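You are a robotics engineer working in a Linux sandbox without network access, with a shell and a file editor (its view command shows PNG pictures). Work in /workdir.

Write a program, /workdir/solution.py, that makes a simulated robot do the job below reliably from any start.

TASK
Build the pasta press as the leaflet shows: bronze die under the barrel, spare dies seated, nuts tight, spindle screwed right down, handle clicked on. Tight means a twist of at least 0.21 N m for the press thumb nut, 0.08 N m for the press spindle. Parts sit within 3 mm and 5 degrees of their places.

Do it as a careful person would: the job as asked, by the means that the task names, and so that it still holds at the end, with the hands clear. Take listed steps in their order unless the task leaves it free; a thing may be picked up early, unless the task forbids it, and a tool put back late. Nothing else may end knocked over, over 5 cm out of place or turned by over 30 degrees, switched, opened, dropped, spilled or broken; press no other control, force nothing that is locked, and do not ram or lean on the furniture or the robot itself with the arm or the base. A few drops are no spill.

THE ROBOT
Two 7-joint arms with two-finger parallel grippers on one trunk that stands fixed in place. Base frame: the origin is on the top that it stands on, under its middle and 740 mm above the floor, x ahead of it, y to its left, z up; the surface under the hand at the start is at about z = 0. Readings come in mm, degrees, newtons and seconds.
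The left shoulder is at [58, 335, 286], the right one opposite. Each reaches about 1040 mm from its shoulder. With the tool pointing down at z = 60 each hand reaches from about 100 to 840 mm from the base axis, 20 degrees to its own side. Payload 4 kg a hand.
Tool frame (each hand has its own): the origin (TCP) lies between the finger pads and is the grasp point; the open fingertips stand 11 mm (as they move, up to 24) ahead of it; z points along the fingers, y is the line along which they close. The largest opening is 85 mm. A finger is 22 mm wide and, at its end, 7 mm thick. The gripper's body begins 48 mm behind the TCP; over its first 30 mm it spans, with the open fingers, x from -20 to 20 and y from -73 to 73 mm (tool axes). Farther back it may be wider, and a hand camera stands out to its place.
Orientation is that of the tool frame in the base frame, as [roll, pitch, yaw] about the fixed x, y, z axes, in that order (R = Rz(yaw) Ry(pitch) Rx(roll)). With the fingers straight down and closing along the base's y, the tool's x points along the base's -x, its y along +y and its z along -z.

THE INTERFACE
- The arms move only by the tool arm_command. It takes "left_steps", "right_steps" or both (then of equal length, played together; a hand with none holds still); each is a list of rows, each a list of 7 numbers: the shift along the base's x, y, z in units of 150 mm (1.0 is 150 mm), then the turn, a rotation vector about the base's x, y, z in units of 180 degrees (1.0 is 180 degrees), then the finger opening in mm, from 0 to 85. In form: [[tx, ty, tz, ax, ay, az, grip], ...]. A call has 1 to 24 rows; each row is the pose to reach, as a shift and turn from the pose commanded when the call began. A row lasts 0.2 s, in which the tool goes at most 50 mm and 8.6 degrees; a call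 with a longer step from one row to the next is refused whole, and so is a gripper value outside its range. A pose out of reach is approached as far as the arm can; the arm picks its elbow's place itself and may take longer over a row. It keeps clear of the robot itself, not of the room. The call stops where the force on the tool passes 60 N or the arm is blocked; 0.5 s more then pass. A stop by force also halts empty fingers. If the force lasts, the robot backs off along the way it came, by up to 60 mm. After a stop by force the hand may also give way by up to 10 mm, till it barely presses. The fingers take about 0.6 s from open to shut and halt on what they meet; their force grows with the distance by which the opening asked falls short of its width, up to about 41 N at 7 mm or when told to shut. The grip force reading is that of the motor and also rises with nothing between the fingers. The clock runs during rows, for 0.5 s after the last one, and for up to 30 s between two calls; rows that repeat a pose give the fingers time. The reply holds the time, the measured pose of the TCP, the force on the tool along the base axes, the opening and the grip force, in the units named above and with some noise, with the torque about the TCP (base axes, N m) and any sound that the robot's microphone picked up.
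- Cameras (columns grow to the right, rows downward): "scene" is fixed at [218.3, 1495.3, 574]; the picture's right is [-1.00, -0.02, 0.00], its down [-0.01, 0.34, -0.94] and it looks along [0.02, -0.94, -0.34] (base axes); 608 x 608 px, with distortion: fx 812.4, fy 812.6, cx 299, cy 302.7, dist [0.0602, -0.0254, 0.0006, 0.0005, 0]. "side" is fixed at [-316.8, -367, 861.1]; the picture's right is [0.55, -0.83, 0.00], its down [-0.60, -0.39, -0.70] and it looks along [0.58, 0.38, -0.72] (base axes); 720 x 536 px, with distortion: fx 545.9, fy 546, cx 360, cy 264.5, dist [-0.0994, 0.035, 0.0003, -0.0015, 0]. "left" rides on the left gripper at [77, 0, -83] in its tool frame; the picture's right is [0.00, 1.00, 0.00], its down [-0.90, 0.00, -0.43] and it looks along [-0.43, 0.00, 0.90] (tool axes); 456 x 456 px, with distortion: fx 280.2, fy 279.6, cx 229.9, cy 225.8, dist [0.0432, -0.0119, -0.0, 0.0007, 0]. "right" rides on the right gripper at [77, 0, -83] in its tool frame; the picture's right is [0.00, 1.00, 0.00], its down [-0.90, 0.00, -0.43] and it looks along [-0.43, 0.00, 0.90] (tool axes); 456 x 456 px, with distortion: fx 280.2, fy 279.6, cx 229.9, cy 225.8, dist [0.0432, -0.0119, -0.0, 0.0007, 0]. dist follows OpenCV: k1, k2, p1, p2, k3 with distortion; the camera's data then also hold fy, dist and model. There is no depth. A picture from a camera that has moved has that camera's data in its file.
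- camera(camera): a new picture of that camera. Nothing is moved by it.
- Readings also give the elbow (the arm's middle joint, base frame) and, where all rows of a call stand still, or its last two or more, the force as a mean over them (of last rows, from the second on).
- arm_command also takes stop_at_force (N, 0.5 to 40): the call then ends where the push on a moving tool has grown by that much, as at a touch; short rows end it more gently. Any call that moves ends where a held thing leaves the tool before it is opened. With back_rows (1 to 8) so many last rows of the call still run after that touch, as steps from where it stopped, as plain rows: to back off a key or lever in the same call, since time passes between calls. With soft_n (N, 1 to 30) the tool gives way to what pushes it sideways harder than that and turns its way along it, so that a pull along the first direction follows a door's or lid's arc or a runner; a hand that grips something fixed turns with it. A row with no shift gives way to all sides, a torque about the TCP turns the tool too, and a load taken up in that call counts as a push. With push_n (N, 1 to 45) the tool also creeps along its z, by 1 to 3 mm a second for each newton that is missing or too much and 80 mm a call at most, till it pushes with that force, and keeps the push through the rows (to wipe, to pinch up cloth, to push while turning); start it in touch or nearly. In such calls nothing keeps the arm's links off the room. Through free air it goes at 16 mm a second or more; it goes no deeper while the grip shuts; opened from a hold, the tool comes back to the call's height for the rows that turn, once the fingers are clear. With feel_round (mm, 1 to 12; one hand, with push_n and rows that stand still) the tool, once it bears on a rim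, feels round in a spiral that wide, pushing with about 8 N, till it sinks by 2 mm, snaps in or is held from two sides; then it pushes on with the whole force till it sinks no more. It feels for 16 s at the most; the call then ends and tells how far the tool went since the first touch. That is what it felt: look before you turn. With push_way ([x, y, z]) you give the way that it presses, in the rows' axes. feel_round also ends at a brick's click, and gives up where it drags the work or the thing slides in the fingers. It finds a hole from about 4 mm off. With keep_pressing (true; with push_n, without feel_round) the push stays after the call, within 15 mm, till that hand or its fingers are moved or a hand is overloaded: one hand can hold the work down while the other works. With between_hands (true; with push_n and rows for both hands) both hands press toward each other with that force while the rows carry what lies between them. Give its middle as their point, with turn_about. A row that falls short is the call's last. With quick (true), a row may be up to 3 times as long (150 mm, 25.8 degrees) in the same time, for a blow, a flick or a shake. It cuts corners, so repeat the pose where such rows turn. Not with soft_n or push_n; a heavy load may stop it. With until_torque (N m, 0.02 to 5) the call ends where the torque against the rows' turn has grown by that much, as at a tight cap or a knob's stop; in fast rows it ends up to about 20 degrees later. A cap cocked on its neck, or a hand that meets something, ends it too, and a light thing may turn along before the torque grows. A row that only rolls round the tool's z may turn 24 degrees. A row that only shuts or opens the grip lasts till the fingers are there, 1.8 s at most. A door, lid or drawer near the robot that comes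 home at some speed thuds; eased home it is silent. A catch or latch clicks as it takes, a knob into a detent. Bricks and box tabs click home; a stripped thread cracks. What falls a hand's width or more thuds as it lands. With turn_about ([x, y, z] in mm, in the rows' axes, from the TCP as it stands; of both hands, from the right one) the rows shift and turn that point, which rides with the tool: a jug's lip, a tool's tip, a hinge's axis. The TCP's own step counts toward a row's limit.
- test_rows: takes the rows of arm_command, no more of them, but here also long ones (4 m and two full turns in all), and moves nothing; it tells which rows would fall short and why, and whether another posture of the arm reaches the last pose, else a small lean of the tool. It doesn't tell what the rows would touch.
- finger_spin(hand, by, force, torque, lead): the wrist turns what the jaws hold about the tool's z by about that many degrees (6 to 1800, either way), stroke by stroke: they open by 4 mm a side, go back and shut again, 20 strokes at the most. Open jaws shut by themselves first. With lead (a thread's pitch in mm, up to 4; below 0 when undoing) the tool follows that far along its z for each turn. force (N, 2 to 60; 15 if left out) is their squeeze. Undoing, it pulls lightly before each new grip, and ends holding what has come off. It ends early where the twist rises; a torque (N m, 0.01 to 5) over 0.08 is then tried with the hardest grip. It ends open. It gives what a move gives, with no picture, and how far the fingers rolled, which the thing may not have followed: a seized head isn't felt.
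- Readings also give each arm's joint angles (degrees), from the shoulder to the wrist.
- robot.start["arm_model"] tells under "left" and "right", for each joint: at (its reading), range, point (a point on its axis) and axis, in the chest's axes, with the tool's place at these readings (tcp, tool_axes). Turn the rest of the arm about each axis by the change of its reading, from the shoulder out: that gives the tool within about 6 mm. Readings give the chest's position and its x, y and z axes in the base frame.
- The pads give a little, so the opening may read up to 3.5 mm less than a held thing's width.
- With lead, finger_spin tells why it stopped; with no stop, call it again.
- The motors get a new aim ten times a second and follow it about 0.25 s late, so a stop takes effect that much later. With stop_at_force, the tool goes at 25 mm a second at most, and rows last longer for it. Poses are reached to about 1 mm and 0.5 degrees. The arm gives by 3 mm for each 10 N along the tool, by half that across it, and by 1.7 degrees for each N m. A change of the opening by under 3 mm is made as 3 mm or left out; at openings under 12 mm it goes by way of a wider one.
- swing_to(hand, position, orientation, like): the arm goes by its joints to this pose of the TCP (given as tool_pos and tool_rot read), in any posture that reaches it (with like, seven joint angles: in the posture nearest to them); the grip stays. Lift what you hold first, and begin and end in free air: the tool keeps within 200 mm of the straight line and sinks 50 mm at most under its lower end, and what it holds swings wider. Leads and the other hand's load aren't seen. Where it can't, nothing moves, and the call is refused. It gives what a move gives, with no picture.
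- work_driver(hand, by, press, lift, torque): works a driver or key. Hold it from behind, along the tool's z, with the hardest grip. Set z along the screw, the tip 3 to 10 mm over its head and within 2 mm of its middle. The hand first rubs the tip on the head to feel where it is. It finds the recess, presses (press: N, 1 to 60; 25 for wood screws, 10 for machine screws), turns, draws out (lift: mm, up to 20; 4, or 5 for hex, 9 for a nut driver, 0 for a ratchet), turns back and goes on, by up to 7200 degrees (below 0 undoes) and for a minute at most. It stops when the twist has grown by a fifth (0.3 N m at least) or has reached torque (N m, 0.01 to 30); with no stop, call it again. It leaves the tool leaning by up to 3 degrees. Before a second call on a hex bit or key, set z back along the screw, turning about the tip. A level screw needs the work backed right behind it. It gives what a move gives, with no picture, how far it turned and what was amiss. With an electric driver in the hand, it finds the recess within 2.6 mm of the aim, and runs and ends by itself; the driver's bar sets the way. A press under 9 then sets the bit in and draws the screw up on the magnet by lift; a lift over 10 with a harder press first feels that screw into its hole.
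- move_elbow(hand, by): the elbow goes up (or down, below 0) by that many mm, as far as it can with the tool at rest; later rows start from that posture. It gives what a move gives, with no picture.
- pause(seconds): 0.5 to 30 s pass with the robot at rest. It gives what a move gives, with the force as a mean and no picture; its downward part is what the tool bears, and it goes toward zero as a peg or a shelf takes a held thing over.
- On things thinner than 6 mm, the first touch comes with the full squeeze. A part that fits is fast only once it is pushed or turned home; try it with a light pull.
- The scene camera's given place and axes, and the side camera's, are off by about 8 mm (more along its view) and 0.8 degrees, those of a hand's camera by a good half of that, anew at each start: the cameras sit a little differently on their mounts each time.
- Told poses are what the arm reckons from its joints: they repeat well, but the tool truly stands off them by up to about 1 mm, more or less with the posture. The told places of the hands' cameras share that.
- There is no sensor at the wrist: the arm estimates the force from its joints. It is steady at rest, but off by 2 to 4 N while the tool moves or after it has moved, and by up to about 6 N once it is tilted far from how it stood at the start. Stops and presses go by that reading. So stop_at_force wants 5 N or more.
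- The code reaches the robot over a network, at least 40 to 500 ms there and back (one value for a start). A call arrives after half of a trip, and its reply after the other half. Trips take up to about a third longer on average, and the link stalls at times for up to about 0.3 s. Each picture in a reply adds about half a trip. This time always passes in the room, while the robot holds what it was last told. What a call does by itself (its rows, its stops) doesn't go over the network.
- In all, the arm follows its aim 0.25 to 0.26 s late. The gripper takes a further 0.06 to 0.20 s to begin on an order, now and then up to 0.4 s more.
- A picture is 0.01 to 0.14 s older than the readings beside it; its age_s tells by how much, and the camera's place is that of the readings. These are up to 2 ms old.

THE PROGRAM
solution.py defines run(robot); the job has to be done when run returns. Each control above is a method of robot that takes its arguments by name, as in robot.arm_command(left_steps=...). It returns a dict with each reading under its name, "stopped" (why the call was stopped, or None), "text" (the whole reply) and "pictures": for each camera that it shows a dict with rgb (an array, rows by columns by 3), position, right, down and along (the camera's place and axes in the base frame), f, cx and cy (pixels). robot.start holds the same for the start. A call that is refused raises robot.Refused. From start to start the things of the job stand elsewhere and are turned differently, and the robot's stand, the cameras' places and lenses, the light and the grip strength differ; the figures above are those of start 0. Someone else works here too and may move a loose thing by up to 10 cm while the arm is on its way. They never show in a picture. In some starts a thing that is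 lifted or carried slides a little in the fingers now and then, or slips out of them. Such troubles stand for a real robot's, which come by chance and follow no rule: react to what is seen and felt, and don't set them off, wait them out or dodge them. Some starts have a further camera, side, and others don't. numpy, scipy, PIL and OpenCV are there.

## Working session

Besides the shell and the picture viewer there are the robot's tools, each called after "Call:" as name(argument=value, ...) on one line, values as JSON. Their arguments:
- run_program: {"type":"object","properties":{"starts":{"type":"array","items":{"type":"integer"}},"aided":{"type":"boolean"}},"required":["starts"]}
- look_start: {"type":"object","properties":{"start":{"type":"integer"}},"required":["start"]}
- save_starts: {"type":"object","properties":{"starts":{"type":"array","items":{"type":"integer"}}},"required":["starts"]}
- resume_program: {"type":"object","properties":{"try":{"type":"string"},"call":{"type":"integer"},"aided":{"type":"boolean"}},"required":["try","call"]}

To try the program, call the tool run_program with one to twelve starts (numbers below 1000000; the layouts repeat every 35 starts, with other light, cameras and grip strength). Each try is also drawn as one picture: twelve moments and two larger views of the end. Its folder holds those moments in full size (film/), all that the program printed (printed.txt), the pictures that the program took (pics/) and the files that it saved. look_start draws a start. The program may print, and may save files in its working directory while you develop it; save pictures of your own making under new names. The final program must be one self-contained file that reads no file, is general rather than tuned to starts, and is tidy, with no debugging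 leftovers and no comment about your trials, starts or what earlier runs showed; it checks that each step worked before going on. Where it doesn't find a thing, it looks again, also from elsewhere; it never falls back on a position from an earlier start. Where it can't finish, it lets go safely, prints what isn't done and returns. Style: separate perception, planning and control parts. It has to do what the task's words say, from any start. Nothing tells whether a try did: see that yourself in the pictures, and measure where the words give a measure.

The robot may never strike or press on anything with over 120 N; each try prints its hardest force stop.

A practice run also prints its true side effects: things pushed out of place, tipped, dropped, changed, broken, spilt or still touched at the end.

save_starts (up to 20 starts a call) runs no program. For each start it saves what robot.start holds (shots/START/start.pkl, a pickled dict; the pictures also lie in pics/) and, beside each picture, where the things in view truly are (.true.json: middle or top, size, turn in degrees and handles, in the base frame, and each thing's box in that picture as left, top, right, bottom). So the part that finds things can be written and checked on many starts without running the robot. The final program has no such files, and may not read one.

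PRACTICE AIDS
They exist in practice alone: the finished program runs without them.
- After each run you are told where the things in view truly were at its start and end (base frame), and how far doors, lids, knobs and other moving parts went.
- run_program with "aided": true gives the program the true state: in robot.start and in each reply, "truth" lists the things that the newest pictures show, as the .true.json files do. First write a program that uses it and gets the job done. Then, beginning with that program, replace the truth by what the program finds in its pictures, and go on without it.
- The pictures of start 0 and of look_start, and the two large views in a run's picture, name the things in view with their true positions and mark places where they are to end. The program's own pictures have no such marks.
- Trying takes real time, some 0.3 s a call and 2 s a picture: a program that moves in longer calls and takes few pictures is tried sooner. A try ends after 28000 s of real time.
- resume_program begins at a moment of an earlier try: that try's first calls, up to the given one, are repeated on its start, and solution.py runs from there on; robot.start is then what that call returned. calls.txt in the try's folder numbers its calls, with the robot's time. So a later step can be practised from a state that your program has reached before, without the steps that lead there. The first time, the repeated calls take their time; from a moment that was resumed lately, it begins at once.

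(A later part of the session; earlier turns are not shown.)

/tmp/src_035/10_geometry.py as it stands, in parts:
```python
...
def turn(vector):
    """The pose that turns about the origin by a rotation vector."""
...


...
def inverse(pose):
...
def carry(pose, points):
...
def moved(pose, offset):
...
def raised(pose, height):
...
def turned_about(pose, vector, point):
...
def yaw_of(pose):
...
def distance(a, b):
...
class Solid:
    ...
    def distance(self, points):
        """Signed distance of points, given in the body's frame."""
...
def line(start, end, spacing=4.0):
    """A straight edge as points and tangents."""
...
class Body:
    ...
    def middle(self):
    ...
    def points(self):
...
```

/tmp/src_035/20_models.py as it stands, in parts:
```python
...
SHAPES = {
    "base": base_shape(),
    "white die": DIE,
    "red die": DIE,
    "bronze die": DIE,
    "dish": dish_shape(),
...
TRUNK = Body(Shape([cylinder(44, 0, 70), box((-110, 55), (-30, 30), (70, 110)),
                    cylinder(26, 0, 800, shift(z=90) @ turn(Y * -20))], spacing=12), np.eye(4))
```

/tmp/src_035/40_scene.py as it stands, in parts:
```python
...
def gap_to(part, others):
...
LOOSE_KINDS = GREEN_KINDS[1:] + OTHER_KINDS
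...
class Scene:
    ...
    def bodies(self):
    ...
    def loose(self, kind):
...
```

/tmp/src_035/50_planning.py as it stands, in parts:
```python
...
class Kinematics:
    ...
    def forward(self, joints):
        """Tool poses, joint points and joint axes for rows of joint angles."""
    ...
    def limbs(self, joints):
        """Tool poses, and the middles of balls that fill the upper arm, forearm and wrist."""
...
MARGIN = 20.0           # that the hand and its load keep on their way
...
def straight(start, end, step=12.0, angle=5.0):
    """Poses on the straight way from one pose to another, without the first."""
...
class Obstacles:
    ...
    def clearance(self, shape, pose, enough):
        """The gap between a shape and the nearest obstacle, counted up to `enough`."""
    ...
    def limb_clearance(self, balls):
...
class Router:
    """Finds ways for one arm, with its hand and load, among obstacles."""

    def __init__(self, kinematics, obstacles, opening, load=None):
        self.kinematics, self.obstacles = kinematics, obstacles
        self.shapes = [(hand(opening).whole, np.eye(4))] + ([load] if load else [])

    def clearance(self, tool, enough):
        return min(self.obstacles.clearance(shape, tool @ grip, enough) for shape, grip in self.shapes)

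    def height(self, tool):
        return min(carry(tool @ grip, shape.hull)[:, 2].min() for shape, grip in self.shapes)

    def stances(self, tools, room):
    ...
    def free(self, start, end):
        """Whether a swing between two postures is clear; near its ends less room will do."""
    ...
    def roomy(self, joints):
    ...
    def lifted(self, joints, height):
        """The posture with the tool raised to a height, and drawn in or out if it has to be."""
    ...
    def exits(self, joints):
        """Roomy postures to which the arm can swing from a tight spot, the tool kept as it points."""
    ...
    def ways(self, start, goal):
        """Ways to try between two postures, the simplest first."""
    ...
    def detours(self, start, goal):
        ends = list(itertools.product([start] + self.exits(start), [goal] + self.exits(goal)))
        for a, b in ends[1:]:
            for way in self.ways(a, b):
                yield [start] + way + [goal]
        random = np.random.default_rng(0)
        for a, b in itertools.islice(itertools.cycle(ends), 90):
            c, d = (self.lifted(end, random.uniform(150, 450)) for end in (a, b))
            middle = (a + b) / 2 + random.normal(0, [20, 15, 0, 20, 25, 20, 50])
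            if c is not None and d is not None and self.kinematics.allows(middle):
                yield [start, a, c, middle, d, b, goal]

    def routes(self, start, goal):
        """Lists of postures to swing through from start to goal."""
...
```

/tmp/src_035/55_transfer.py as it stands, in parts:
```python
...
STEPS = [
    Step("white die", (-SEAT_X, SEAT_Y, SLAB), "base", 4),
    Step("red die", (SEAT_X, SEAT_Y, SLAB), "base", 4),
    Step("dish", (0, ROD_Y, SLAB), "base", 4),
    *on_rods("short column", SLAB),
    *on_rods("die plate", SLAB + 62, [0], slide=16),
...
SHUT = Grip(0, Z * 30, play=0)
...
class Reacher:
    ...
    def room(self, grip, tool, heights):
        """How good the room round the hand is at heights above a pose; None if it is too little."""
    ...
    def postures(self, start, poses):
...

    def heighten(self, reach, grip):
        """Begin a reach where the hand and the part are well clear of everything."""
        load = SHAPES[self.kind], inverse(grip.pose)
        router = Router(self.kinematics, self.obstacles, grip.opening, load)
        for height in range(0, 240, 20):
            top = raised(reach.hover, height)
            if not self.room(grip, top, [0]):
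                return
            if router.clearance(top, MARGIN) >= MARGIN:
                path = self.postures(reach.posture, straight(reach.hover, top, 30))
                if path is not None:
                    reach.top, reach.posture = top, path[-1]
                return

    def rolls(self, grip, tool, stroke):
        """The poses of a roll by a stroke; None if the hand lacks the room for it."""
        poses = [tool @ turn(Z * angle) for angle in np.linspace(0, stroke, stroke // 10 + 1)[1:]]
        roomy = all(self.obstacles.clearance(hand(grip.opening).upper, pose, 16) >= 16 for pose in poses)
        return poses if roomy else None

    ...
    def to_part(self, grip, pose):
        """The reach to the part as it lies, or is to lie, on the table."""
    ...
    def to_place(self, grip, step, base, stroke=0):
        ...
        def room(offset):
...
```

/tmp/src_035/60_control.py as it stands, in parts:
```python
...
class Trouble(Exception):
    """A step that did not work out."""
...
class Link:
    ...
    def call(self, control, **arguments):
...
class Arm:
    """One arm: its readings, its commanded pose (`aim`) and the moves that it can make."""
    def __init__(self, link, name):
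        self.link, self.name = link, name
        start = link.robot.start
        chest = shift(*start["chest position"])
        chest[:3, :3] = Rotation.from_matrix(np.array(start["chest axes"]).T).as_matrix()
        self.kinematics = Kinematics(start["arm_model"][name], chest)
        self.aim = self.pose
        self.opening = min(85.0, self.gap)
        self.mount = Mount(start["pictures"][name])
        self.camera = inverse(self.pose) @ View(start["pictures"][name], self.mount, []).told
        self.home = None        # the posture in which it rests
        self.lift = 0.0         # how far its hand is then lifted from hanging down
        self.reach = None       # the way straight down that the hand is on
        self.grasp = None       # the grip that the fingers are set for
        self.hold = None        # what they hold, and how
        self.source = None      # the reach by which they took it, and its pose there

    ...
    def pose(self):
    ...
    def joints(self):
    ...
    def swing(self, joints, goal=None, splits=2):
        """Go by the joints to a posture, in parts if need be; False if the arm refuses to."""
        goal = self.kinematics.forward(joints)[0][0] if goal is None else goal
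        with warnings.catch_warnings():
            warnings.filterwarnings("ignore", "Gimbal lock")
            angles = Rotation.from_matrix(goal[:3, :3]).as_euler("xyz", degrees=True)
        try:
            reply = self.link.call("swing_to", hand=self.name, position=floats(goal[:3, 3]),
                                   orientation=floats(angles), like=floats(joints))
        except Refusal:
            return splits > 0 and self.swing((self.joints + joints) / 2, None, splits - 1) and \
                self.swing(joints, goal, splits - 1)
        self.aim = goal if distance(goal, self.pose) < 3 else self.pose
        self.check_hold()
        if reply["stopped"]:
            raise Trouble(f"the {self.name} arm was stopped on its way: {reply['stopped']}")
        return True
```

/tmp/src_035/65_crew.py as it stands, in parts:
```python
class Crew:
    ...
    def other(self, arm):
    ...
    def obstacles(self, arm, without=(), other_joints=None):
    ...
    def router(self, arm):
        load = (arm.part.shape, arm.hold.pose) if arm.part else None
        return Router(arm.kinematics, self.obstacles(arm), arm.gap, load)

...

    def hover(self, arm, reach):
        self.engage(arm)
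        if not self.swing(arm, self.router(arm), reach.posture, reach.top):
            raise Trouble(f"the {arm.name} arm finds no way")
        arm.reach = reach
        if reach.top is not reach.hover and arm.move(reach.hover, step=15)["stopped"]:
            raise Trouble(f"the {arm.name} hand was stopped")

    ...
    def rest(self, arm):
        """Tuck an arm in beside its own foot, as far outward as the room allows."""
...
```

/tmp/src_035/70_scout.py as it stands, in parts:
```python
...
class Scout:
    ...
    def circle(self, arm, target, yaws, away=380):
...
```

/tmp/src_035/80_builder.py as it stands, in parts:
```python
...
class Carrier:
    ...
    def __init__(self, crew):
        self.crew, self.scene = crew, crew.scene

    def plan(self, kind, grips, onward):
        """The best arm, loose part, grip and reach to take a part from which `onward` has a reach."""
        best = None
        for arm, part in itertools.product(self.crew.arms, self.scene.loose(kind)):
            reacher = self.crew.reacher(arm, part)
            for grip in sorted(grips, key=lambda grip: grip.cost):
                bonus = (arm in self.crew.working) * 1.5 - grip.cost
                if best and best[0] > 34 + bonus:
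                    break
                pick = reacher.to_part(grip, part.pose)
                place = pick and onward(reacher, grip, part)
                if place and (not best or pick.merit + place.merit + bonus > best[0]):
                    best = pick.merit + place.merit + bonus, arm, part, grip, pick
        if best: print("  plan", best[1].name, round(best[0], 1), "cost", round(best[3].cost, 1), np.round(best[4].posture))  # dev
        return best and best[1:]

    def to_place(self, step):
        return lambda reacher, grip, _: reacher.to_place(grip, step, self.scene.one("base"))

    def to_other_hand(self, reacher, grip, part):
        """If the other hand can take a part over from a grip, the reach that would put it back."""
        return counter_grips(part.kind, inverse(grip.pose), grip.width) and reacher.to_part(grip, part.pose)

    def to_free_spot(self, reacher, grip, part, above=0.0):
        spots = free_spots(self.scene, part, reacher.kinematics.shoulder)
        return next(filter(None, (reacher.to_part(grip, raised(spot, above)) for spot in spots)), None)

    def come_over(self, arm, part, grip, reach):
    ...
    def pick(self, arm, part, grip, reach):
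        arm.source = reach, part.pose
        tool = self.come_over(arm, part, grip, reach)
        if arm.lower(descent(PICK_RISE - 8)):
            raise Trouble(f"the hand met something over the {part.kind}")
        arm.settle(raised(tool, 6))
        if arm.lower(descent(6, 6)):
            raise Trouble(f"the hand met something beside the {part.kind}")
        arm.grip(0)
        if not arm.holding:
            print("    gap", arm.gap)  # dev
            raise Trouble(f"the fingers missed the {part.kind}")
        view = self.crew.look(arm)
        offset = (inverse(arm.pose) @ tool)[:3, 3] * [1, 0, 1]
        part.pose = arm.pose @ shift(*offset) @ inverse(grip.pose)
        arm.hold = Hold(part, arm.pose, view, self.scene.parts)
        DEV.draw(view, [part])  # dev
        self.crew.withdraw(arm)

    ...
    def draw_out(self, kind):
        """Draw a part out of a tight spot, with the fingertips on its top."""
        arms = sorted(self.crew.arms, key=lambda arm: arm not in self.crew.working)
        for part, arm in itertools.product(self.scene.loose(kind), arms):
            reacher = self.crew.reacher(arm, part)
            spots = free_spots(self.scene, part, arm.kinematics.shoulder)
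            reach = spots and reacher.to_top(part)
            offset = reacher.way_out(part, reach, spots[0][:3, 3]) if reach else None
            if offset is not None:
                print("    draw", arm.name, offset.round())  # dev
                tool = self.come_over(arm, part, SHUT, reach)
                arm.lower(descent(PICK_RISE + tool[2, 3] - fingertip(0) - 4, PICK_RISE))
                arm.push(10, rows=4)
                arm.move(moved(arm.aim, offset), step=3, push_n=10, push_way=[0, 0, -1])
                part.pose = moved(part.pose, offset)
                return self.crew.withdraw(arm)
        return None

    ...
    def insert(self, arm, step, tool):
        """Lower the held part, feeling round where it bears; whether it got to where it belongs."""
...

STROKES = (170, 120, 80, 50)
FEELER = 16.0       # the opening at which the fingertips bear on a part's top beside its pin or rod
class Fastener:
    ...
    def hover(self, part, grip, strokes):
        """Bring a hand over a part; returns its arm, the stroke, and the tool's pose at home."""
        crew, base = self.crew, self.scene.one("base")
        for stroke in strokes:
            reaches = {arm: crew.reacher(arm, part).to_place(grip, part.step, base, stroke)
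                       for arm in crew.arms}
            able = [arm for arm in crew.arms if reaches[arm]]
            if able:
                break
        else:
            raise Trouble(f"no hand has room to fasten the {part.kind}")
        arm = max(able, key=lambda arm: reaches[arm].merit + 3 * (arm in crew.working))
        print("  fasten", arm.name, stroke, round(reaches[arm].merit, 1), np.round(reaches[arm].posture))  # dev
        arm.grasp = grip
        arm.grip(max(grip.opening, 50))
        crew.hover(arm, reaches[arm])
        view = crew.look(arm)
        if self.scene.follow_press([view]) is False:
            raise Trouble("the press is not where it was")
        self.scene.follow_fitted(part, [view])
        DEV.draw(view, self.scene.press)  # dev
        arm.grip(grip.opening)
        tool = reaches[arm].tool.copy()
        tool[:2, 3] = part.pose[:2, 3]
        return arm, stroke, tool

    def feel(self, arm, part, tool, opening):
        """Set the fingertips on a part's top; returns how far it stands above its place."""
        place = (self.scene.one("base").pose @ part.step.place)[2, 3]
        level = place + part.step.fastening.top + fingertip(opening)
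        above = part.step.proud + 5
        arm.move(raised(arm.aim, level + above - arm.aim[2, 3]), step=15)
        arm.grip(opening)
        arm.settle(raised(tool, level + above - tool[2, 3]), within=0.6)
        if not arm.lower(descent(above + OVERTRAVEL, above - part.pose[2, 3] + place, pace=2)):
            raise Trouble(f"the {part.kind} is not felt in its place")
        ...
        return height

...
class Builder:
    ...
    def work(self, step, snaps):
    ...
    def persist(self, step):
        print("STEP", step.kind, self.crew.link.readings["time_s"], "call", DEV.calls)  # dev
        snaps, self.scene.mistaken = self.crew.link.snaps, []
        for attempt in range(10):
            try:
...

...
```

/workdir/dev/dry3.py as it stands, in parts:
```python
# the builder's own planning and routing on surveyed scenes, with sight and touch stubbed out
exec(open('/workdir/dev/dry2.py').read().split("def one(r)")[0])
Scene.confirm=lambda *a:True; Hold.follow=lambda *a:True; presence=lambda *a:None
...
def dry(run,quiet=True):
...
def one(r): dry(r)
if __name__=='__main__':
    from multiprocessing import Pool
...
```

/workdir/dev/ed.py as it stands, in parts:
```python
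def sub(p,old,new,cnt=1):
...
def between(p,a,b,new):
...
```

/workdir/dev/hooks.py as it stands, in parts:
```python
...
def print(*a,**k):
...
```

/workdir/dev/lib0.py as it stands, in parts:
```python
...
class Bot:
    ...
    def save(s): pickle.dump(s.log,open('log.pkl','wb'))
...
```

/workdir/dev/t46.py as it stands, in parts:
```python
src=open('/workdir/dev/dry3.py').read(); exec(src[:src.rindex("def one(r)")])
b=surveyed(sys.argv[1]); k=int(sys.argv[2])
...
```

View /workdir/view/a.png

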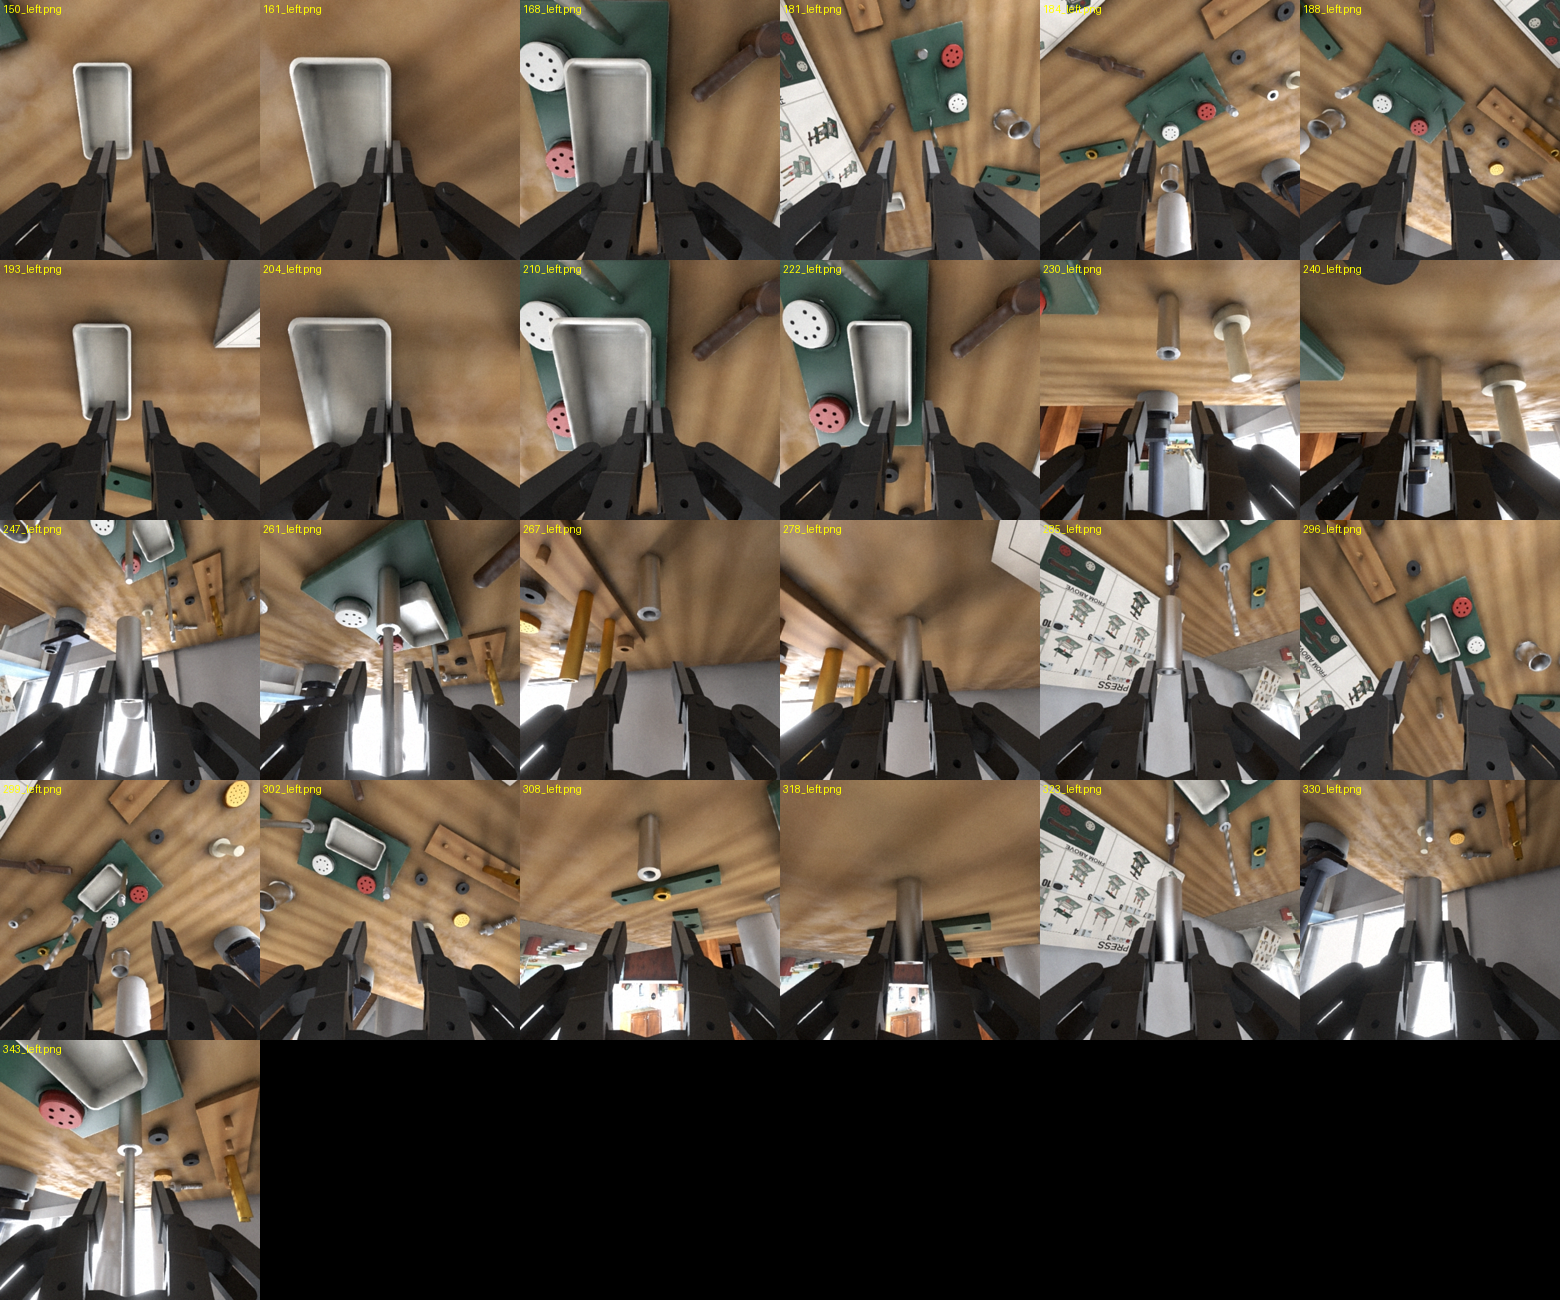

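```bash
cd /workdir && python3 - <<'E'
import sys; sys.path.insert(0,'dev')
from ed import *
between('src/55_transfer.py','    def heighten(self','    def rolls(self','''    def heighten(self, reach, grip):
        """Begin a reach above everything that comes near the hand or the part on their way up."""
        load = SHAPES[self.kind], inverse(grip.pose)
        router, tight = Router(self.kinematics, self.obstacles, grip.opening, load), False
        for height in range(0, 260, 20):
            top = raised(reach.hover, height)
            was_tight, tight = tight, router.clearance(top, MARGIN) < MARGIN
            if tight and not self.room(grip, top, [0]):
                return
            if was_tight and not tight:
                path = self.postures(reach.posture, straight(reach.top, top, 30))
                if path is None:
                    return
                reach.top, reach.posture = top, path[-1]

''')
sub('src/65_crew.py','''    def hover(self, arm, reach):''','''    def has_way(self, arm, grip, reach):
        """Whether an empty hand will be able to get to a reach, with the other arm at rest."""
        router = Router(arm.kinematics, self.obstacles(arm, (), self.other(arm).home), grip.opening)
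        return any(router.routes(arm.joints, reach.posture))

    def hover(self, arm, reach):''')
between('src/80_builder.py','''        self.crew, self.scene = crew, crew.scene

    def plan(self''','    def to_place(self, step)','''        self.crew, self.scene = crew, crew.scene
        self.tried = []     # the arms, grips and parts' poses of this step's picks so far

    def plan(self, kind, grips, onward, barred=()):
        """The best arm, loose part, grip and reach to take a part from which `onward` has a reach.

        What has been tried in vain counts for less, and pairs of arm and part with no way are barred.
        """
        most, best = -np.inf, None
        for arm, part in itertools.product(self.crew.arms, self.scene.loose(kind)):
            reacher = self.crew.reacher(arm, part)
            for grip in sorted(grips, key=lambda grip: grip.cost):
                bonus = (arm in self.crew.working) * 1.5 - grip.cost
                if (arm, part) in barred or most > 34 + bonus:
                    break
                bonus -= 3 * sum(pair == [arm, grip] and distance(pose, part.pose) < 10 for *pair, pose in self.tried)
                pick = reacher.to_part(grip, part.pose)
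                place = pick and onward(reacher, grip, part)
                if place and pick.merit + place.merit + bonus > most:
                    most, best = pick.merit + place.merit + bonus, (arm, part, grip, pick)
        if best:
            arm, part, grip, pick = best
            print("  plan", arm.name, round(most, 1), "cost", round(grip.cost, 1), np.round(pick.posture))  # dev
            if not self.crew.has_way(arm, grip, pick):
                print("  barred")  # dev
                return self.plan(kind, grips, onward, [*barred, (arm, part)])
        return best

''')
sub('src/80_builder.py','''        arm.source = reach, part.pose
''','''        arm.source = reach, part.pose
        self.tried.append((arm, grip, part.pose))
''')
sub('src/80_builder.py','''        snaps, self.scene.mistaken = self.crew.link.snaps, []
''','''        snaps, self.scene.mistaken, self.carrier.tried = self.crew.link.snaps, [], []
''')
sub('src/80_builder.py','''            if offset is not None:
''','''            if offset is not None and self.crew.has_way(arm, SHUT, reach):
''')
between('src/80_builder.py','''            able = [arm for arm in crew.arms if reaches[arm]]''','''        print("  fasten"''','''            able = sorted((arm for arm in crew.arms if reaches[arm]),
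                          key=lambda arm: -reaches[arm].merit - 3 * (arm in crew.working))
            if arm := next((arm for arm in able if crew.has_way(arm, opening, reaches[arm])), None):
                break
        else:
            raise Trouble(f"no hand has room to fasten the {part.kind}")
''')
sub('src/80_builder.py','''        crew, base = self.crew, self.scene.one("base")
        for stroke''','''        crew, base, opening = self.crew, self.scene.one("base"), max(grip.opening, 50)
        for stroke''')
sub('src/80_builder.py','arm.grip(max(grip.opening, 50))','arm.grip(opening)')
sub('src/80_builder.py','has_way(arm, SHUT, reach)','has_way(arm, 0, reach)')
sub('src/80_builder.py','has_way(arm, grip, pick)','has_way(arm, grip.opening, pick)')
sub('src/65_crew.py','def has_way(self, arm, grip, reach)','def has_way(self, arm, opening, reach)')
sub('src/65_crew.py','self.other(arm).home), grip.opening)','self.other(arm).home), opening)')
E
grep -n "def hand" -B3 -A25 src/20_models.py | head -70; python3 dev/dry3.py 036_start132 036_start128
```

```text
37-    return Shape([box((-45, 45), (-28, 28), (0, 24)), box((-53, 53), (-20, 20), (0, 24))] + corners, edges)
38-
39-
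40:def handle_shape():
41-    solids = [cylinder(14, 0, 27), cone((14, 12), 27, 30)]
42-    edges = [ring(6.5, 0), ring(14, 0), ring(14, 27), ring(12, 30)]
43-    for axis in (planar(0, 0, 21.5, yaw) @ ALONG_X for yaw in (0, 180)):
44-        solids += [cone((6.9, 9), 10, 72, axis), cone((9, 6), 72, 76, axis)]
45-        edges += [ring(9, 72, axis), ring(6, 76, axis)]
46-    return Shape(solids, edges)
47-
48-
49-def rack_shape():
50-    """The wooden rack, from the middle between its two outer pegs toward the spindle's cup."""
51-    pegs = [cylinder(4, 10, 36, shift(x)) for x in (-137.5, -82.5, -27.5, 27.5)]
52-    return Shape([box((-165, 112), (-27, 27), (0, 10)), cylinder(15, 10, 40, shift(84.5))] + pegs,
53-                 [line((-160, y, 10), (107, y, 10)) for y in (-27, 27)])
54-
55-
56-def leaflet_shape():
57-    """The tent card, from the middle of its front edge; x points away from the robot."""
58-    slope = shift(z=4) @ turn(Y * -61)
59-    corners = carry(slope, [(0, -210, 0), (0, 210, 0), (297, 210, 0), (297, -210, 0)])
60-    face = Solid(False, (148.5, 210, 1), slope @ shift(148.5, 0, -1))
61-    under = [box((0.56 * z + 3, 205 - 0.2 * z), (-205, 205), (0, z)) for z in (20, 80, 150, 240)]
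62-    return Shape([face] + under, [line(corners[i - 1], corners[i], 10) for i in range(4)], spacing=10)
63-
64-
65-DIE = turned_part([(19, 0), (20, 1), (20, 14), (19, 15)])
--
162-_hands = functools.cache(Hand)
163-
164-
165:def hand(opening):
166-    return _hands(round(opening))
167-
168-
169-FOOT = Shape([cylinder(48, 0, 220), cylinder(74, 220, 340)], spacing=12)
170-UPPER_ARM = Shape([cylinder(52, 0, 421), cylinder(70, 370, 470)], spacing=20)
171-FOREARM = Shape([cylinder(52, 0, 365)], spacing=20)
172-WRIST = Shape([cylinder(50, -355, -260)], spacing=20)
173-TRUNK = Body(Shape([cylinder(44, 0, 70), box((-110, 55), (-30, 30), (70, 110)),
174-                    cylinder(26, 0, 800, shift(z=90) @ turn(Y * -20))], spacing=12), np.eye(4))
036_start128 57s ^ barrel handle []
036_start132 58s white_die ^ piston nut []
```

```bash
cd /workdir && echo " 036_start132 036_start124 036_start128 036_start130" >> dev/scenes.txt && cat > dev/fuzz.py <<'E'
# dry planning on shuffled layouts: python3 dev/fuzz.py LO HI
src=open('/workdir/dev/dry3.py').read(); exec(src[:src.rindex("def one(r)")])
RUNS=open('/workdir/dev/scenes.txt').read().split()[:37]
_surveyed=surveyed
def surveyed(name):
    seed=int(name); rng=np.random.default_rng(seed); b=_surveyed(RUNS[seed%len(RUNS)]); sc=b.scene
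    robot=[TRUNK]+[a.bodies()[0] for a in b.crew.arms]
    for p in [sc.one('base')]*(rng.random()<.6)+[p for p in sc.parts if p.kind in LOOSE_KINDS and p.points[:,2].min()<5]:
        old=p.pose
        for _ in range(30):
            d=carry(turn(Z*rng.uniform(0,360)),X*rng.uniform(0,100)); p.pose=old
            p.pose=moved(turned_about(old,Z*rng.uniform(-1,1)*(30 if p.kind=='base' else 180),p.middle),d); P=p.points
            if P[:,0].min()>0 and P[:,0].max()<620 and P[:,1].min()>sc.right_wall+110 and P[:,1].max()<sc.right_wall+1150 and gap_to(p,[o for o in sc.parts if o is not p]+robot)>22 and (p.kind!='base' or 195<p.middle[0]<380): break
        else: p.pose=old
    return b
def one(r):
    try: dry(str(r))
    except Exception as e:
        import traceback; print(r,'CRASH',traceback.format_exc()[-600:],flush=True)
if __name__=='__main__':
    from multiprocessing import Pool
    a=sys.argv[1:]
    with Pool(2,maxtasksperchild=4) as P: P.map(one,range(int(a[0]),int(a[2])) if a[1:2]==['-'] else a,1)
E
export OMP_NUM_THREADS=1 OPENBLAS_NUM_THREADS=1; nohup python3 dev/fuzz.py 0 - 148 > /tmp/fuzz1.txt 2>&1 &
sleep 570; cat /tmp/fuzz1.txt
```

```text
0 26s ^ barrel []
1 42s []
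2 41s ^ red_die bronze_die []
3 61s barrel []
4 41s red_die ^ bronze_die piston []
6 41s ^ die_plate bridge []
5 48s red_die ^ barrel []
7 39s white_die []
8 44s ^ bronze_die []
9 35s []
10 37s white_die []
11 37s ^ barrel bridge []
12 37s ^ white_die DRAW nut ['die plate: no hand could take the die plate as it lay']
14 35s ^ die_plate []
13 49s ^ die_plate ^ []
15 36s ^ die_plate []
16 47s ^ red_die ^ bridge []
17 43s barrel []
18 42s ^ die_plate []
19 45s ^ die_plate barrel []
20 32s ^ piston nut []
22 35s ^ white_die bronze_die ^ barrel nut []
21 39s ^ red_die ^ barrel piston []
23 37s ^ red_die []
24 38s white_die []
25 39s white_die ^ piston []
26 42s bronze_die []
```

```bash
cd /workdir && python3 - <<'E'
import glob,numpy as np
from PIL import Image,ImageDraw
runs=sorted(glob.glob('runs/036_*')); S=260
W=Image.new('RGB',(6*S,2*S))
for i,r in enumerate(runs):
    f=sorted(glob.glob(r+'/pics/*.png'),key=lambda f:int(f.split('/')[-1].split('_')[0]))[-1]
    im=Image.open(f).convert('RGB').resize((S,S)); ImageDraw.Draw(im).text((3,3),r[5:],fill=(255,255,0)); W.paste(im,(i%6*S,i//6*S))
W.save('view/b.png')
E
sleep 560; tail -n +28 /tmp/fuzz1.txt
```

```text
27 29s ^ die_plate ^ []
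28 38s ^ red_die ^ die_plate []
29 31s ^ red_die ^ barrel []
31 27s ^ die_plate ^ piston []
30 47s white_die ^ barrel []
33 37s white_die ^ red_die nut []
32 47s ^ red_die handle []
34 36s ^ die_plate []
35 44s ^ DRAW ['handle: no hand could take the handle as it lay']
36 38s ^ red_die ^ barrel []
37 24s ^ barrel []
39 29s ^ red_die []
38 35s white_die ^ barrel []
40 27s []
41 37s red_die ^ bronze_die piston []
42 36s red_die ^ piston []
43 39s dish ^ die_plate bridge []
44 36s die_plate bronze_die ^ piston []
45 41s ^ bronze_die bridge []
46 33s ^ die_plate []
48 24s bronze_die []
47 37s white_die ^ red_die bronze_die []
49 26s ^ white_die []
50 32s ^ die_plate []
51 23s ^ red_die handle []
52 29s ^ die_plate []
53 26s ^ bridge []
54 28s ^ barrel handle []
55 25s ^ die_plate []
56 31s ^ die_plate barrel []
57 23s ^ piston []
59 22s ^ white_die red_die []
58 30s ^ barrel ^ piston []
60 24s ^ red_die []
61 21s []
63 22s []
```

View /workdir/view/b.png

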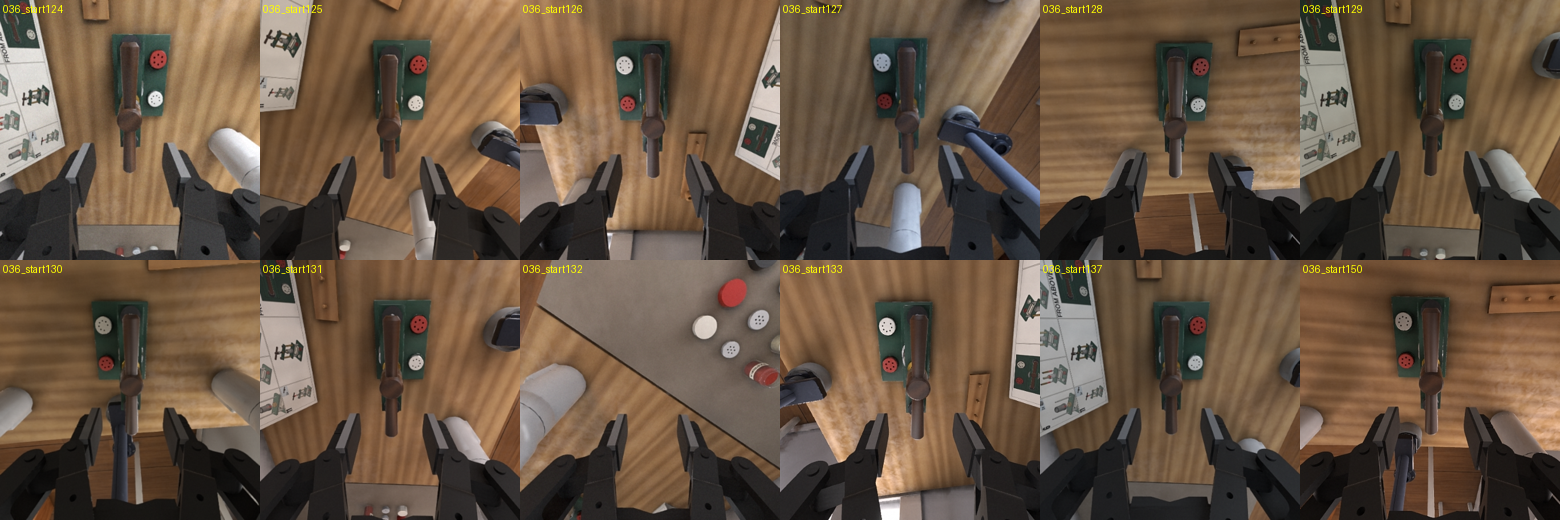

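```bash
cd /workdir; pgrep -f fuzz.py | wc -l; wc -l /tmp/fuzz1.txt; sleep 540; wc -l /tmp/fuzz1.txt; grep -v '\[\]$' /tmp/fuzz1.txt
```

```text
3
73 /tmp/fuzz1.txt
110 /tmp/fuzz1.txt
12 37s ^ white_die DRAW nut ['die plate: no hand could take the die plate as it lay']
35 44s ^ DRAW ['handle: no hand could take the handle as it lay']
75 57s ^ bronze_die ^ barrel ['nut: no hand has room to fasten the nut', 'nut: no hand has room to fasten the nut', 'nut: no hand has room to fasten the nut', 'nut: no hand has room to fasten the nut']
89 146s white_die ['dish: the left arm finds no way to its rest', 'dish: the left arm finds no way to its rest', 'dish: the left arm finds no way to its rest', 'dish: the left arm finds no way to its rest']
```

```bash
cd /workdir && cat > dev/t47.py <<'E'
src=open('/workdir/dev/fuzz.py').read(); exec(src[:src.rindex("def one(r)")])
def planview(b,k=.6):
    im=np.zeros((int(850*k),int(1600*k),3),np.uint8)+30
    P=lambda x,y:(int((800-y)*k),int((780-x)*k))
    for body in b.scene.bodies+[TRUNK]+[q for a in b.crew.arms for q in a.bodies()]:
        for p in body.points[np.argsort(body.points[:,2])]:
            c=int(min(255,80+p[2])); cv2.circle(im,P(*p[:2]),0 if p[2]>300 else 1,(c,c,120) if hasattr(body,'kind') else (90,90,c),-1)
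        if hasattr(body,'kind') and not body.fitted: cv2.putText(im,body.kind,P(*body.middle[:2]),0,.4,(255,120,120),1)
    cv2.line(im,P(0,b.scene.right_wall),P(800,b.scene.right_wall),(255,255,255))
    return im
def until(name):
    b=surveyed(name); b.scout.survey=lambda:None
    with contextlib.redirect_stdout(io.StringIO()) as s:
        for st in STEPS:
            try: b.work(st,0)
            except Trouble as e:
                if 'as it lay' in str(e): b.persist(st); continue
                print('TROUBLE',st.kind,e); break
    print(*s.getvalue().splitlines()[-5:],sep='\n')
    for a in b.crew.arms: print(a.name,a.pose[:3,3].round(),a.joints.round(),a.lift,a in b.crew.working)
    print('base',b.scene.one('base').middle.round(),yaw_of(b.scene.one('base').pose))
    return b,st
if __name__=='__main__':
    Image.fromarray(np.vstack([planview(until(n)[0]) for n in sys.argv[1:]])).save('/workdir/view/a.png')
E
python3 dev/t47.py 75 89
```

```text
  plan right 32.3 cost 0.0 [ 22.  29.   0.  92.  -0.  59. -67.]
  plan right 33.6 cost 0.0 [ 16.  27.   0.  96.  -0.  57. -61.]
  plan left 32.8 cost 0.0 [  -4.   26.    0.  120.    0.   34. -141.]
  plan left 34.3 cost 0.0 [ 40.  35.   0. 100.   0.  45. 132.]
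TROUBLE nut no hand has room to fasten the nut
left [182. 250. 292.] [ 33. -22.   0. 126.   0.  76.  -3.] 75.0 True
right [ 630. -335.  593.] [ -1.  -6.   0. 101.  -8.   9.   8.] 75.0 False
base [232. 193. 110.] -29.8348068844547
  plan left 33.6 cost 1.0 [ 76.  24.   1. 109. -13.  58. -39.]
  plan right 35.9 cost 0.0 [ 51.  31.   0. 109.   0.  40. -81.]
  plan left 26.6 cost 0.0 [  94.   39.    0.   92.   -0.   49. -133.]
  plan right 27.7 cost 0.0 [ 65.  66.   0.  33.   5.  79. -69.]
TROUBLE dish the left arm finds no way to its rest
left [136.  90. 173.] [ 11.  14. -70. 130.  18.  47. 159.] 0.0 True
right [ 285. -375.  330.] [-12. -11.  -0. 112.   0.  79.   2.] 0.0 False
base [196. 114. 110.] -117.93498173506762
```

View /workdir/view/a.png

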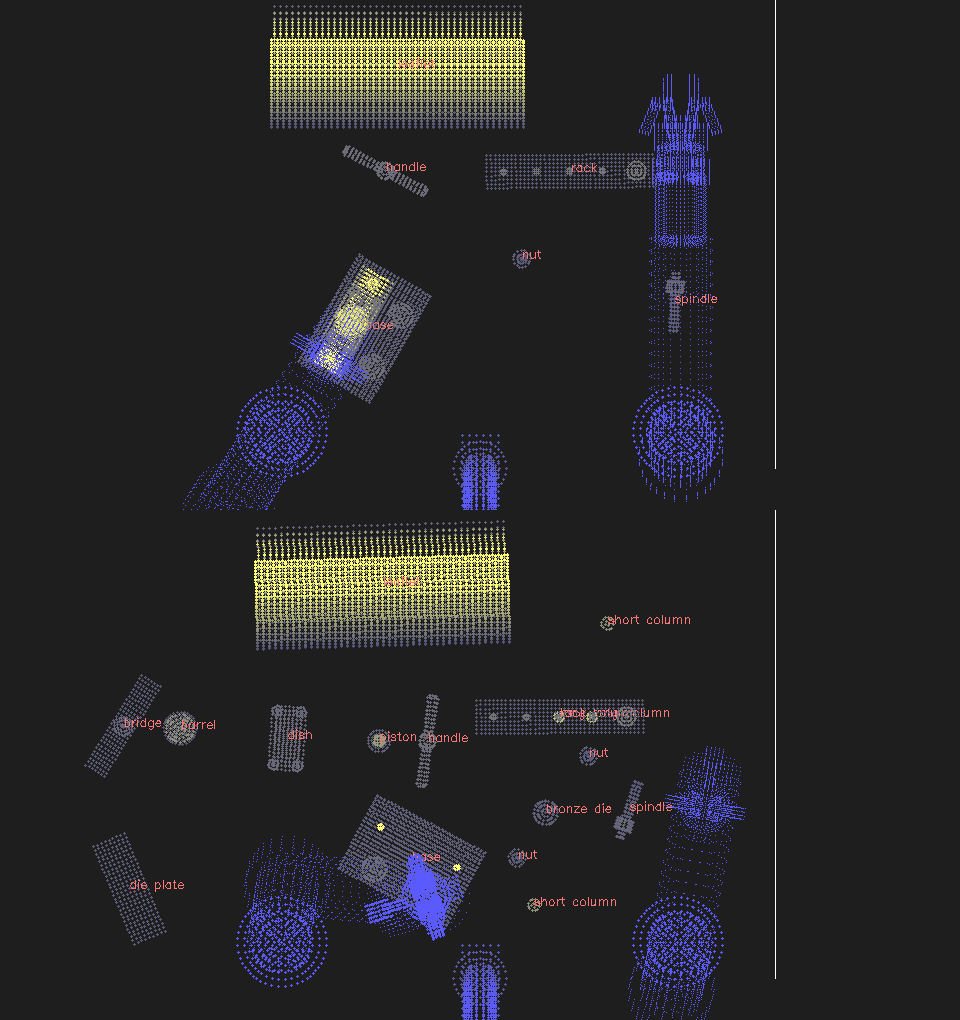

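```bash
cd /workdir && wc -l /tmp/fuzz1.txt; grep -v '\[\]$' /tmp/fuzz1.txt | cut -c1-200; cat dev/fake.py; cat > dev/t48.py <<'E'
src=open('/workdir/dev/t47.py').read(); exec(src[:src.rindex("if __name__")])
old=Arm.swing; TR=[]
def sw(s,j,*a): TR.append((s.name,np.round(j),s.kinematics.forward(j)[0][0,:3,3].round())); return old(s,j,*a)
Arm.swing=sw
b,st=until('89'); arm=b.crew.left
for t in TR[-8:]: print(t)
R=b.crew.router(arm); print(R.clearance(arm.pose,50),R.obstacles.limb_clearance(arm.kinematics.limbs(arm.joints)[1]))
for h in (200,290,370,450):
    j=R.lifted(arm.joints,h); print(h,None if j is None else (arm.kinematics.forward(j)[0][0,:3,3].round(),R.roomy(j),R.free(j,arm.joints)))
print([arm.kinematics.forward(j)[0][0,:3,3].round() for j in R.exits(arm.joints)])
E
python3 dev/t48.py
```

```text
148 /tmp/fuzz1.txt
12 37s ^ white_die DRAW nut ['die plate: no hand could take the die plate as it lay']
35 44s ^ DRAW ['handle: no hand could take the handle as it lay']
75 57s ^ bronze_die ^ barrel ['nut: no hand has room to fasten the nut', 'nut: no hand has room to fasten the nut', 'nut: no hand has room to fasten the nut', 'nut: no hand has room to fasten the nut'
89 146s white_die ['dish: the left arm finds no way to its rest', 'dish: the left arm finds no way to its rest', 'dish: the left arm finds no way to its rest', 'dish: the left arm finds no way to its 
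# a kinematic stand-in for the robot, for dry runs of planning code
class Fake:
    class Refused(Exception): pass
    def __init__(s,n):
        s.start=start_of(n); s.r=dict(s.start); s.r['text']=''; s.r['stopped']=None; s.k={h:kin_of(s.start,h) for h in('left','right')}; s.log=[]
    def set(s,h,j):
        T=s.k[h].forward(j)[0][0]
        s.r[h+'_tool_pos']=T[:3,3]; s.r[h+'_tool_rot']=Rotation.from_matrix(T[:3,:3]).as_euler('xyz',degrees=True); s.r[h+'_joint angles']=np.array(j)
    def swing_to(s,hand,position,orientation,like):
        s.log.append(('swing',hand,np.round(position),np.round(like))); s.set(hand,like); return dict(s.r)
    def camera(s,camera): return dict(s.r)
    def pause(s,seconds): return dict(s.r)
    def arm_command(s,left_steps=None,right_steps=None,**o):
        for h,rows in(('left',left_steps),('right',right_steps)):
            if rows:
                T=pose_from_reading(s.r[h+'_tool_pos'],s.r[h+'_tool_rot'])
                P=[moved(turned_about(T,np.array(r[3:6])*180,T[:3,3]),np.array(r[:3])*150) for r in rows]
                path=s.k[h].follow(s.r[h+'_joint angles'],P)
                if path is None: print('FAKE: falls short',h)
                else: s.set(h,path[-1])
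                s.r[h+'_finger_gap']=rows[-1][6]
        return dict(s.r)
  plan left 33.6 cost 1.0 [ 76.  24.   1. 109. -13.  58. -39.]
  plan right 35.9 cost 0.0 [ 51.  31.   0. 109.   0.  40. -81.]
  plan left 26.6 cost 0.0 [  94.   39.    0.   92.   -0.   49. -133.]
  plan right 27.7 cost 0.0 [ 65.  66.   0.  33.   5.  79. -69.]
TROUBLE dish the left arm finds no way to its rest
left [136.  90. 173.] [ 11.  14. -70. 130.  18.  47. 159.] 0.0 True
right [ 285. -375.  330.] [-12. -11.  -0. 112.   0.  79.   2.] 0.0 False
base [196. 114. 110.] -117.93498173506762
('right', array([ 51.,  16.,   0.,  90.,   0.,  73., -81.]), array([320.,  -2., 290.]))
('right', array([76., 30.,  0., 69., -0., 81., 31.]), array([182., 177., 290.]))
('right', array([76., 32.,  0., 77., -0., 71., 31.]), array([182., 177., 233.]))
('right', array([76., 30.,  0., 69., -0., 81., 31.]), array([182., 177., 290.]))
('right', array([-12., -11.,   0., 112.,   0.,  79.,   2.]), array([ 285., -375.,  330.]))
('left', array([ 16.,  14.,   0., 102.,  -0.,  64., -66.]), array([431., 220., 246.]))
('left', array([  94.,   39.,    0.,   92.,   -0.,   49., -133.]), array([  27., -171.,   98.]))
('left', array([ 11.,  14., -70., 130.,  18.,  47., 159.]), array([136.,  90., 173.]))
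37.28336997493074 175.00696513127426
200 (array([174., -34., 200.]), True, False)
290 (array([174., -34., 290.]), True, False)
370 (array([174., -34., 370.]), True, False)
450 None
[]
```

```bash
cd /workdir && python3 - <<'E'
import sys; sys.path.insert(0,'dev')
from ed import *
sub('src/50_planning.py','''    """Finds ways for one arm, with its hand and load, among obstacles."""

    def __init__(self, kinematics, obstacles, opening, load=None):
        self.kinematics, self.obstacles = kinematics, obstacles
''','''    """Finds ways for one arm, with its hand and load, among obstacles, or else back along its trail."""

    def __init__(self, kinematics, obstacles, opening, load=None, trail=()):
        self.kinematics, self.obstacles, self.trail = kinematics, obstacles, trail
''')
sub('src/50_planning.py','''        random = np.random.default_rng(0)
''','''        for count, posture in enumerate(self.trail):
            for way in self.ways(posture, goal):
                yield [start, *self.trail[:count], *way]
        random = np.random.default_rng(0)
''')
sub('src/60_control.py','''        self.reach = None       # the way''','''        self.trail = []         # the postures that it has swung from, the latest first
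        self.reach = None       # the way''')
sub('src/60_control.py','''        try:
            reply = self.link.call("swing_to"''','''        start = self.joints
        try:
            reply = self.link.call("swing_to"''')
sub('src/60_control.py','''self.swing((self.joints + joints) / 2, None, splits - 1) and \\
                self.swing(joints, goal, splits - 1)
''','''self.swing((start + joints) / 2, None, splits - 1) and \\
                self.swing(joints, goal, splits - 1)
        self.trail = [start] + self.trail[:3]
''')
sub('src/65_crew.py','arm.gap, load)','arm.gap, load, arm.trail)')
sub('src/65_crew.py','''        router = Router(arm.kinematics, self.obstacles(arm, (), self.other(arm).home), opening)
        return any(router.routes(arm.joints, reach.posture))''','''        obstacles = self.obstacles(arm, (), self.other(arm).home)
        return any(Router(arm.kinematics, obstacles, opening, None, arm.trail).routes(arm.joints, reach.posture))''')
sub('src/80_builder.py','STROKES = (170, 120, 80, 50)','STROKES = (170, 120, 80, 50, 30)')
E
python3 dev/fuzz.py 75 89; awk 'length>115' src/*.py | grep -v '# dev'
```

```text
89 23s white_die []
75 42s ^ bronze_die ^ barrel [30] []
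                bonus -= 3 * sum(pair == [arm, grip] and distance(pose, part.pose) < 10 for *pair, pose in self.tried)
```

```bash
cd /workdir && python3 - <<'E'
import sys; sys.path.insert(0,'dev')
from ed import *
sub('src/80_builder.py','''                bonus -= 3 * sum(pair == [arm, grip] and distance(pose, part.pose) < 10 for *pair, pose in self.tried)
''','''                bonus -= 3 * self.tries(arm, part, grip)
''')
sub('src/80_builder.py','''    def plan(self, kind, grips, onward, barred=()):''','''    def tries(self, arm, part, grip):
        return sum(pair == [arm, grip] and distance(pose, part.pose) < 10 for *pair, pose in self.tried)

    def plan(self, kind, grips, onward, barred=()):''')
E
python3 dev/build.py final && python3 dev/lint.py; cp solution.py dev/snap/solution_037.py; rm -rf /tmp/src_037; cp -r src /tmp/src_037
export OMP_NUM_THREADS=1 OPENBLAS_NUM_THREADS=1; timeout 570 python3 dev/dry3.py $(cat dev/scenes.txt) | grep -v '\[\]$'
```

```text
never used ['_']
undefined ['refusal', 'trouble']
032_start122 26s ^ barrel DRAW handle ['handle: no hand could take the handle as it lay']
```

```bash
cd /workdir && export OMP_NUM_THREADS=1 OPENBLAS_NUM_THREADS=1; sed 's/Pool(2,/Pool(1,/' dev/fuzz.py > dev/fuzz1.py; nohup nice -n 19 python3 dev/fuzz1.py 148 - 330 > /tmp/fuzz2.txt 2>&1 &
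echo started
```

```text
started
```

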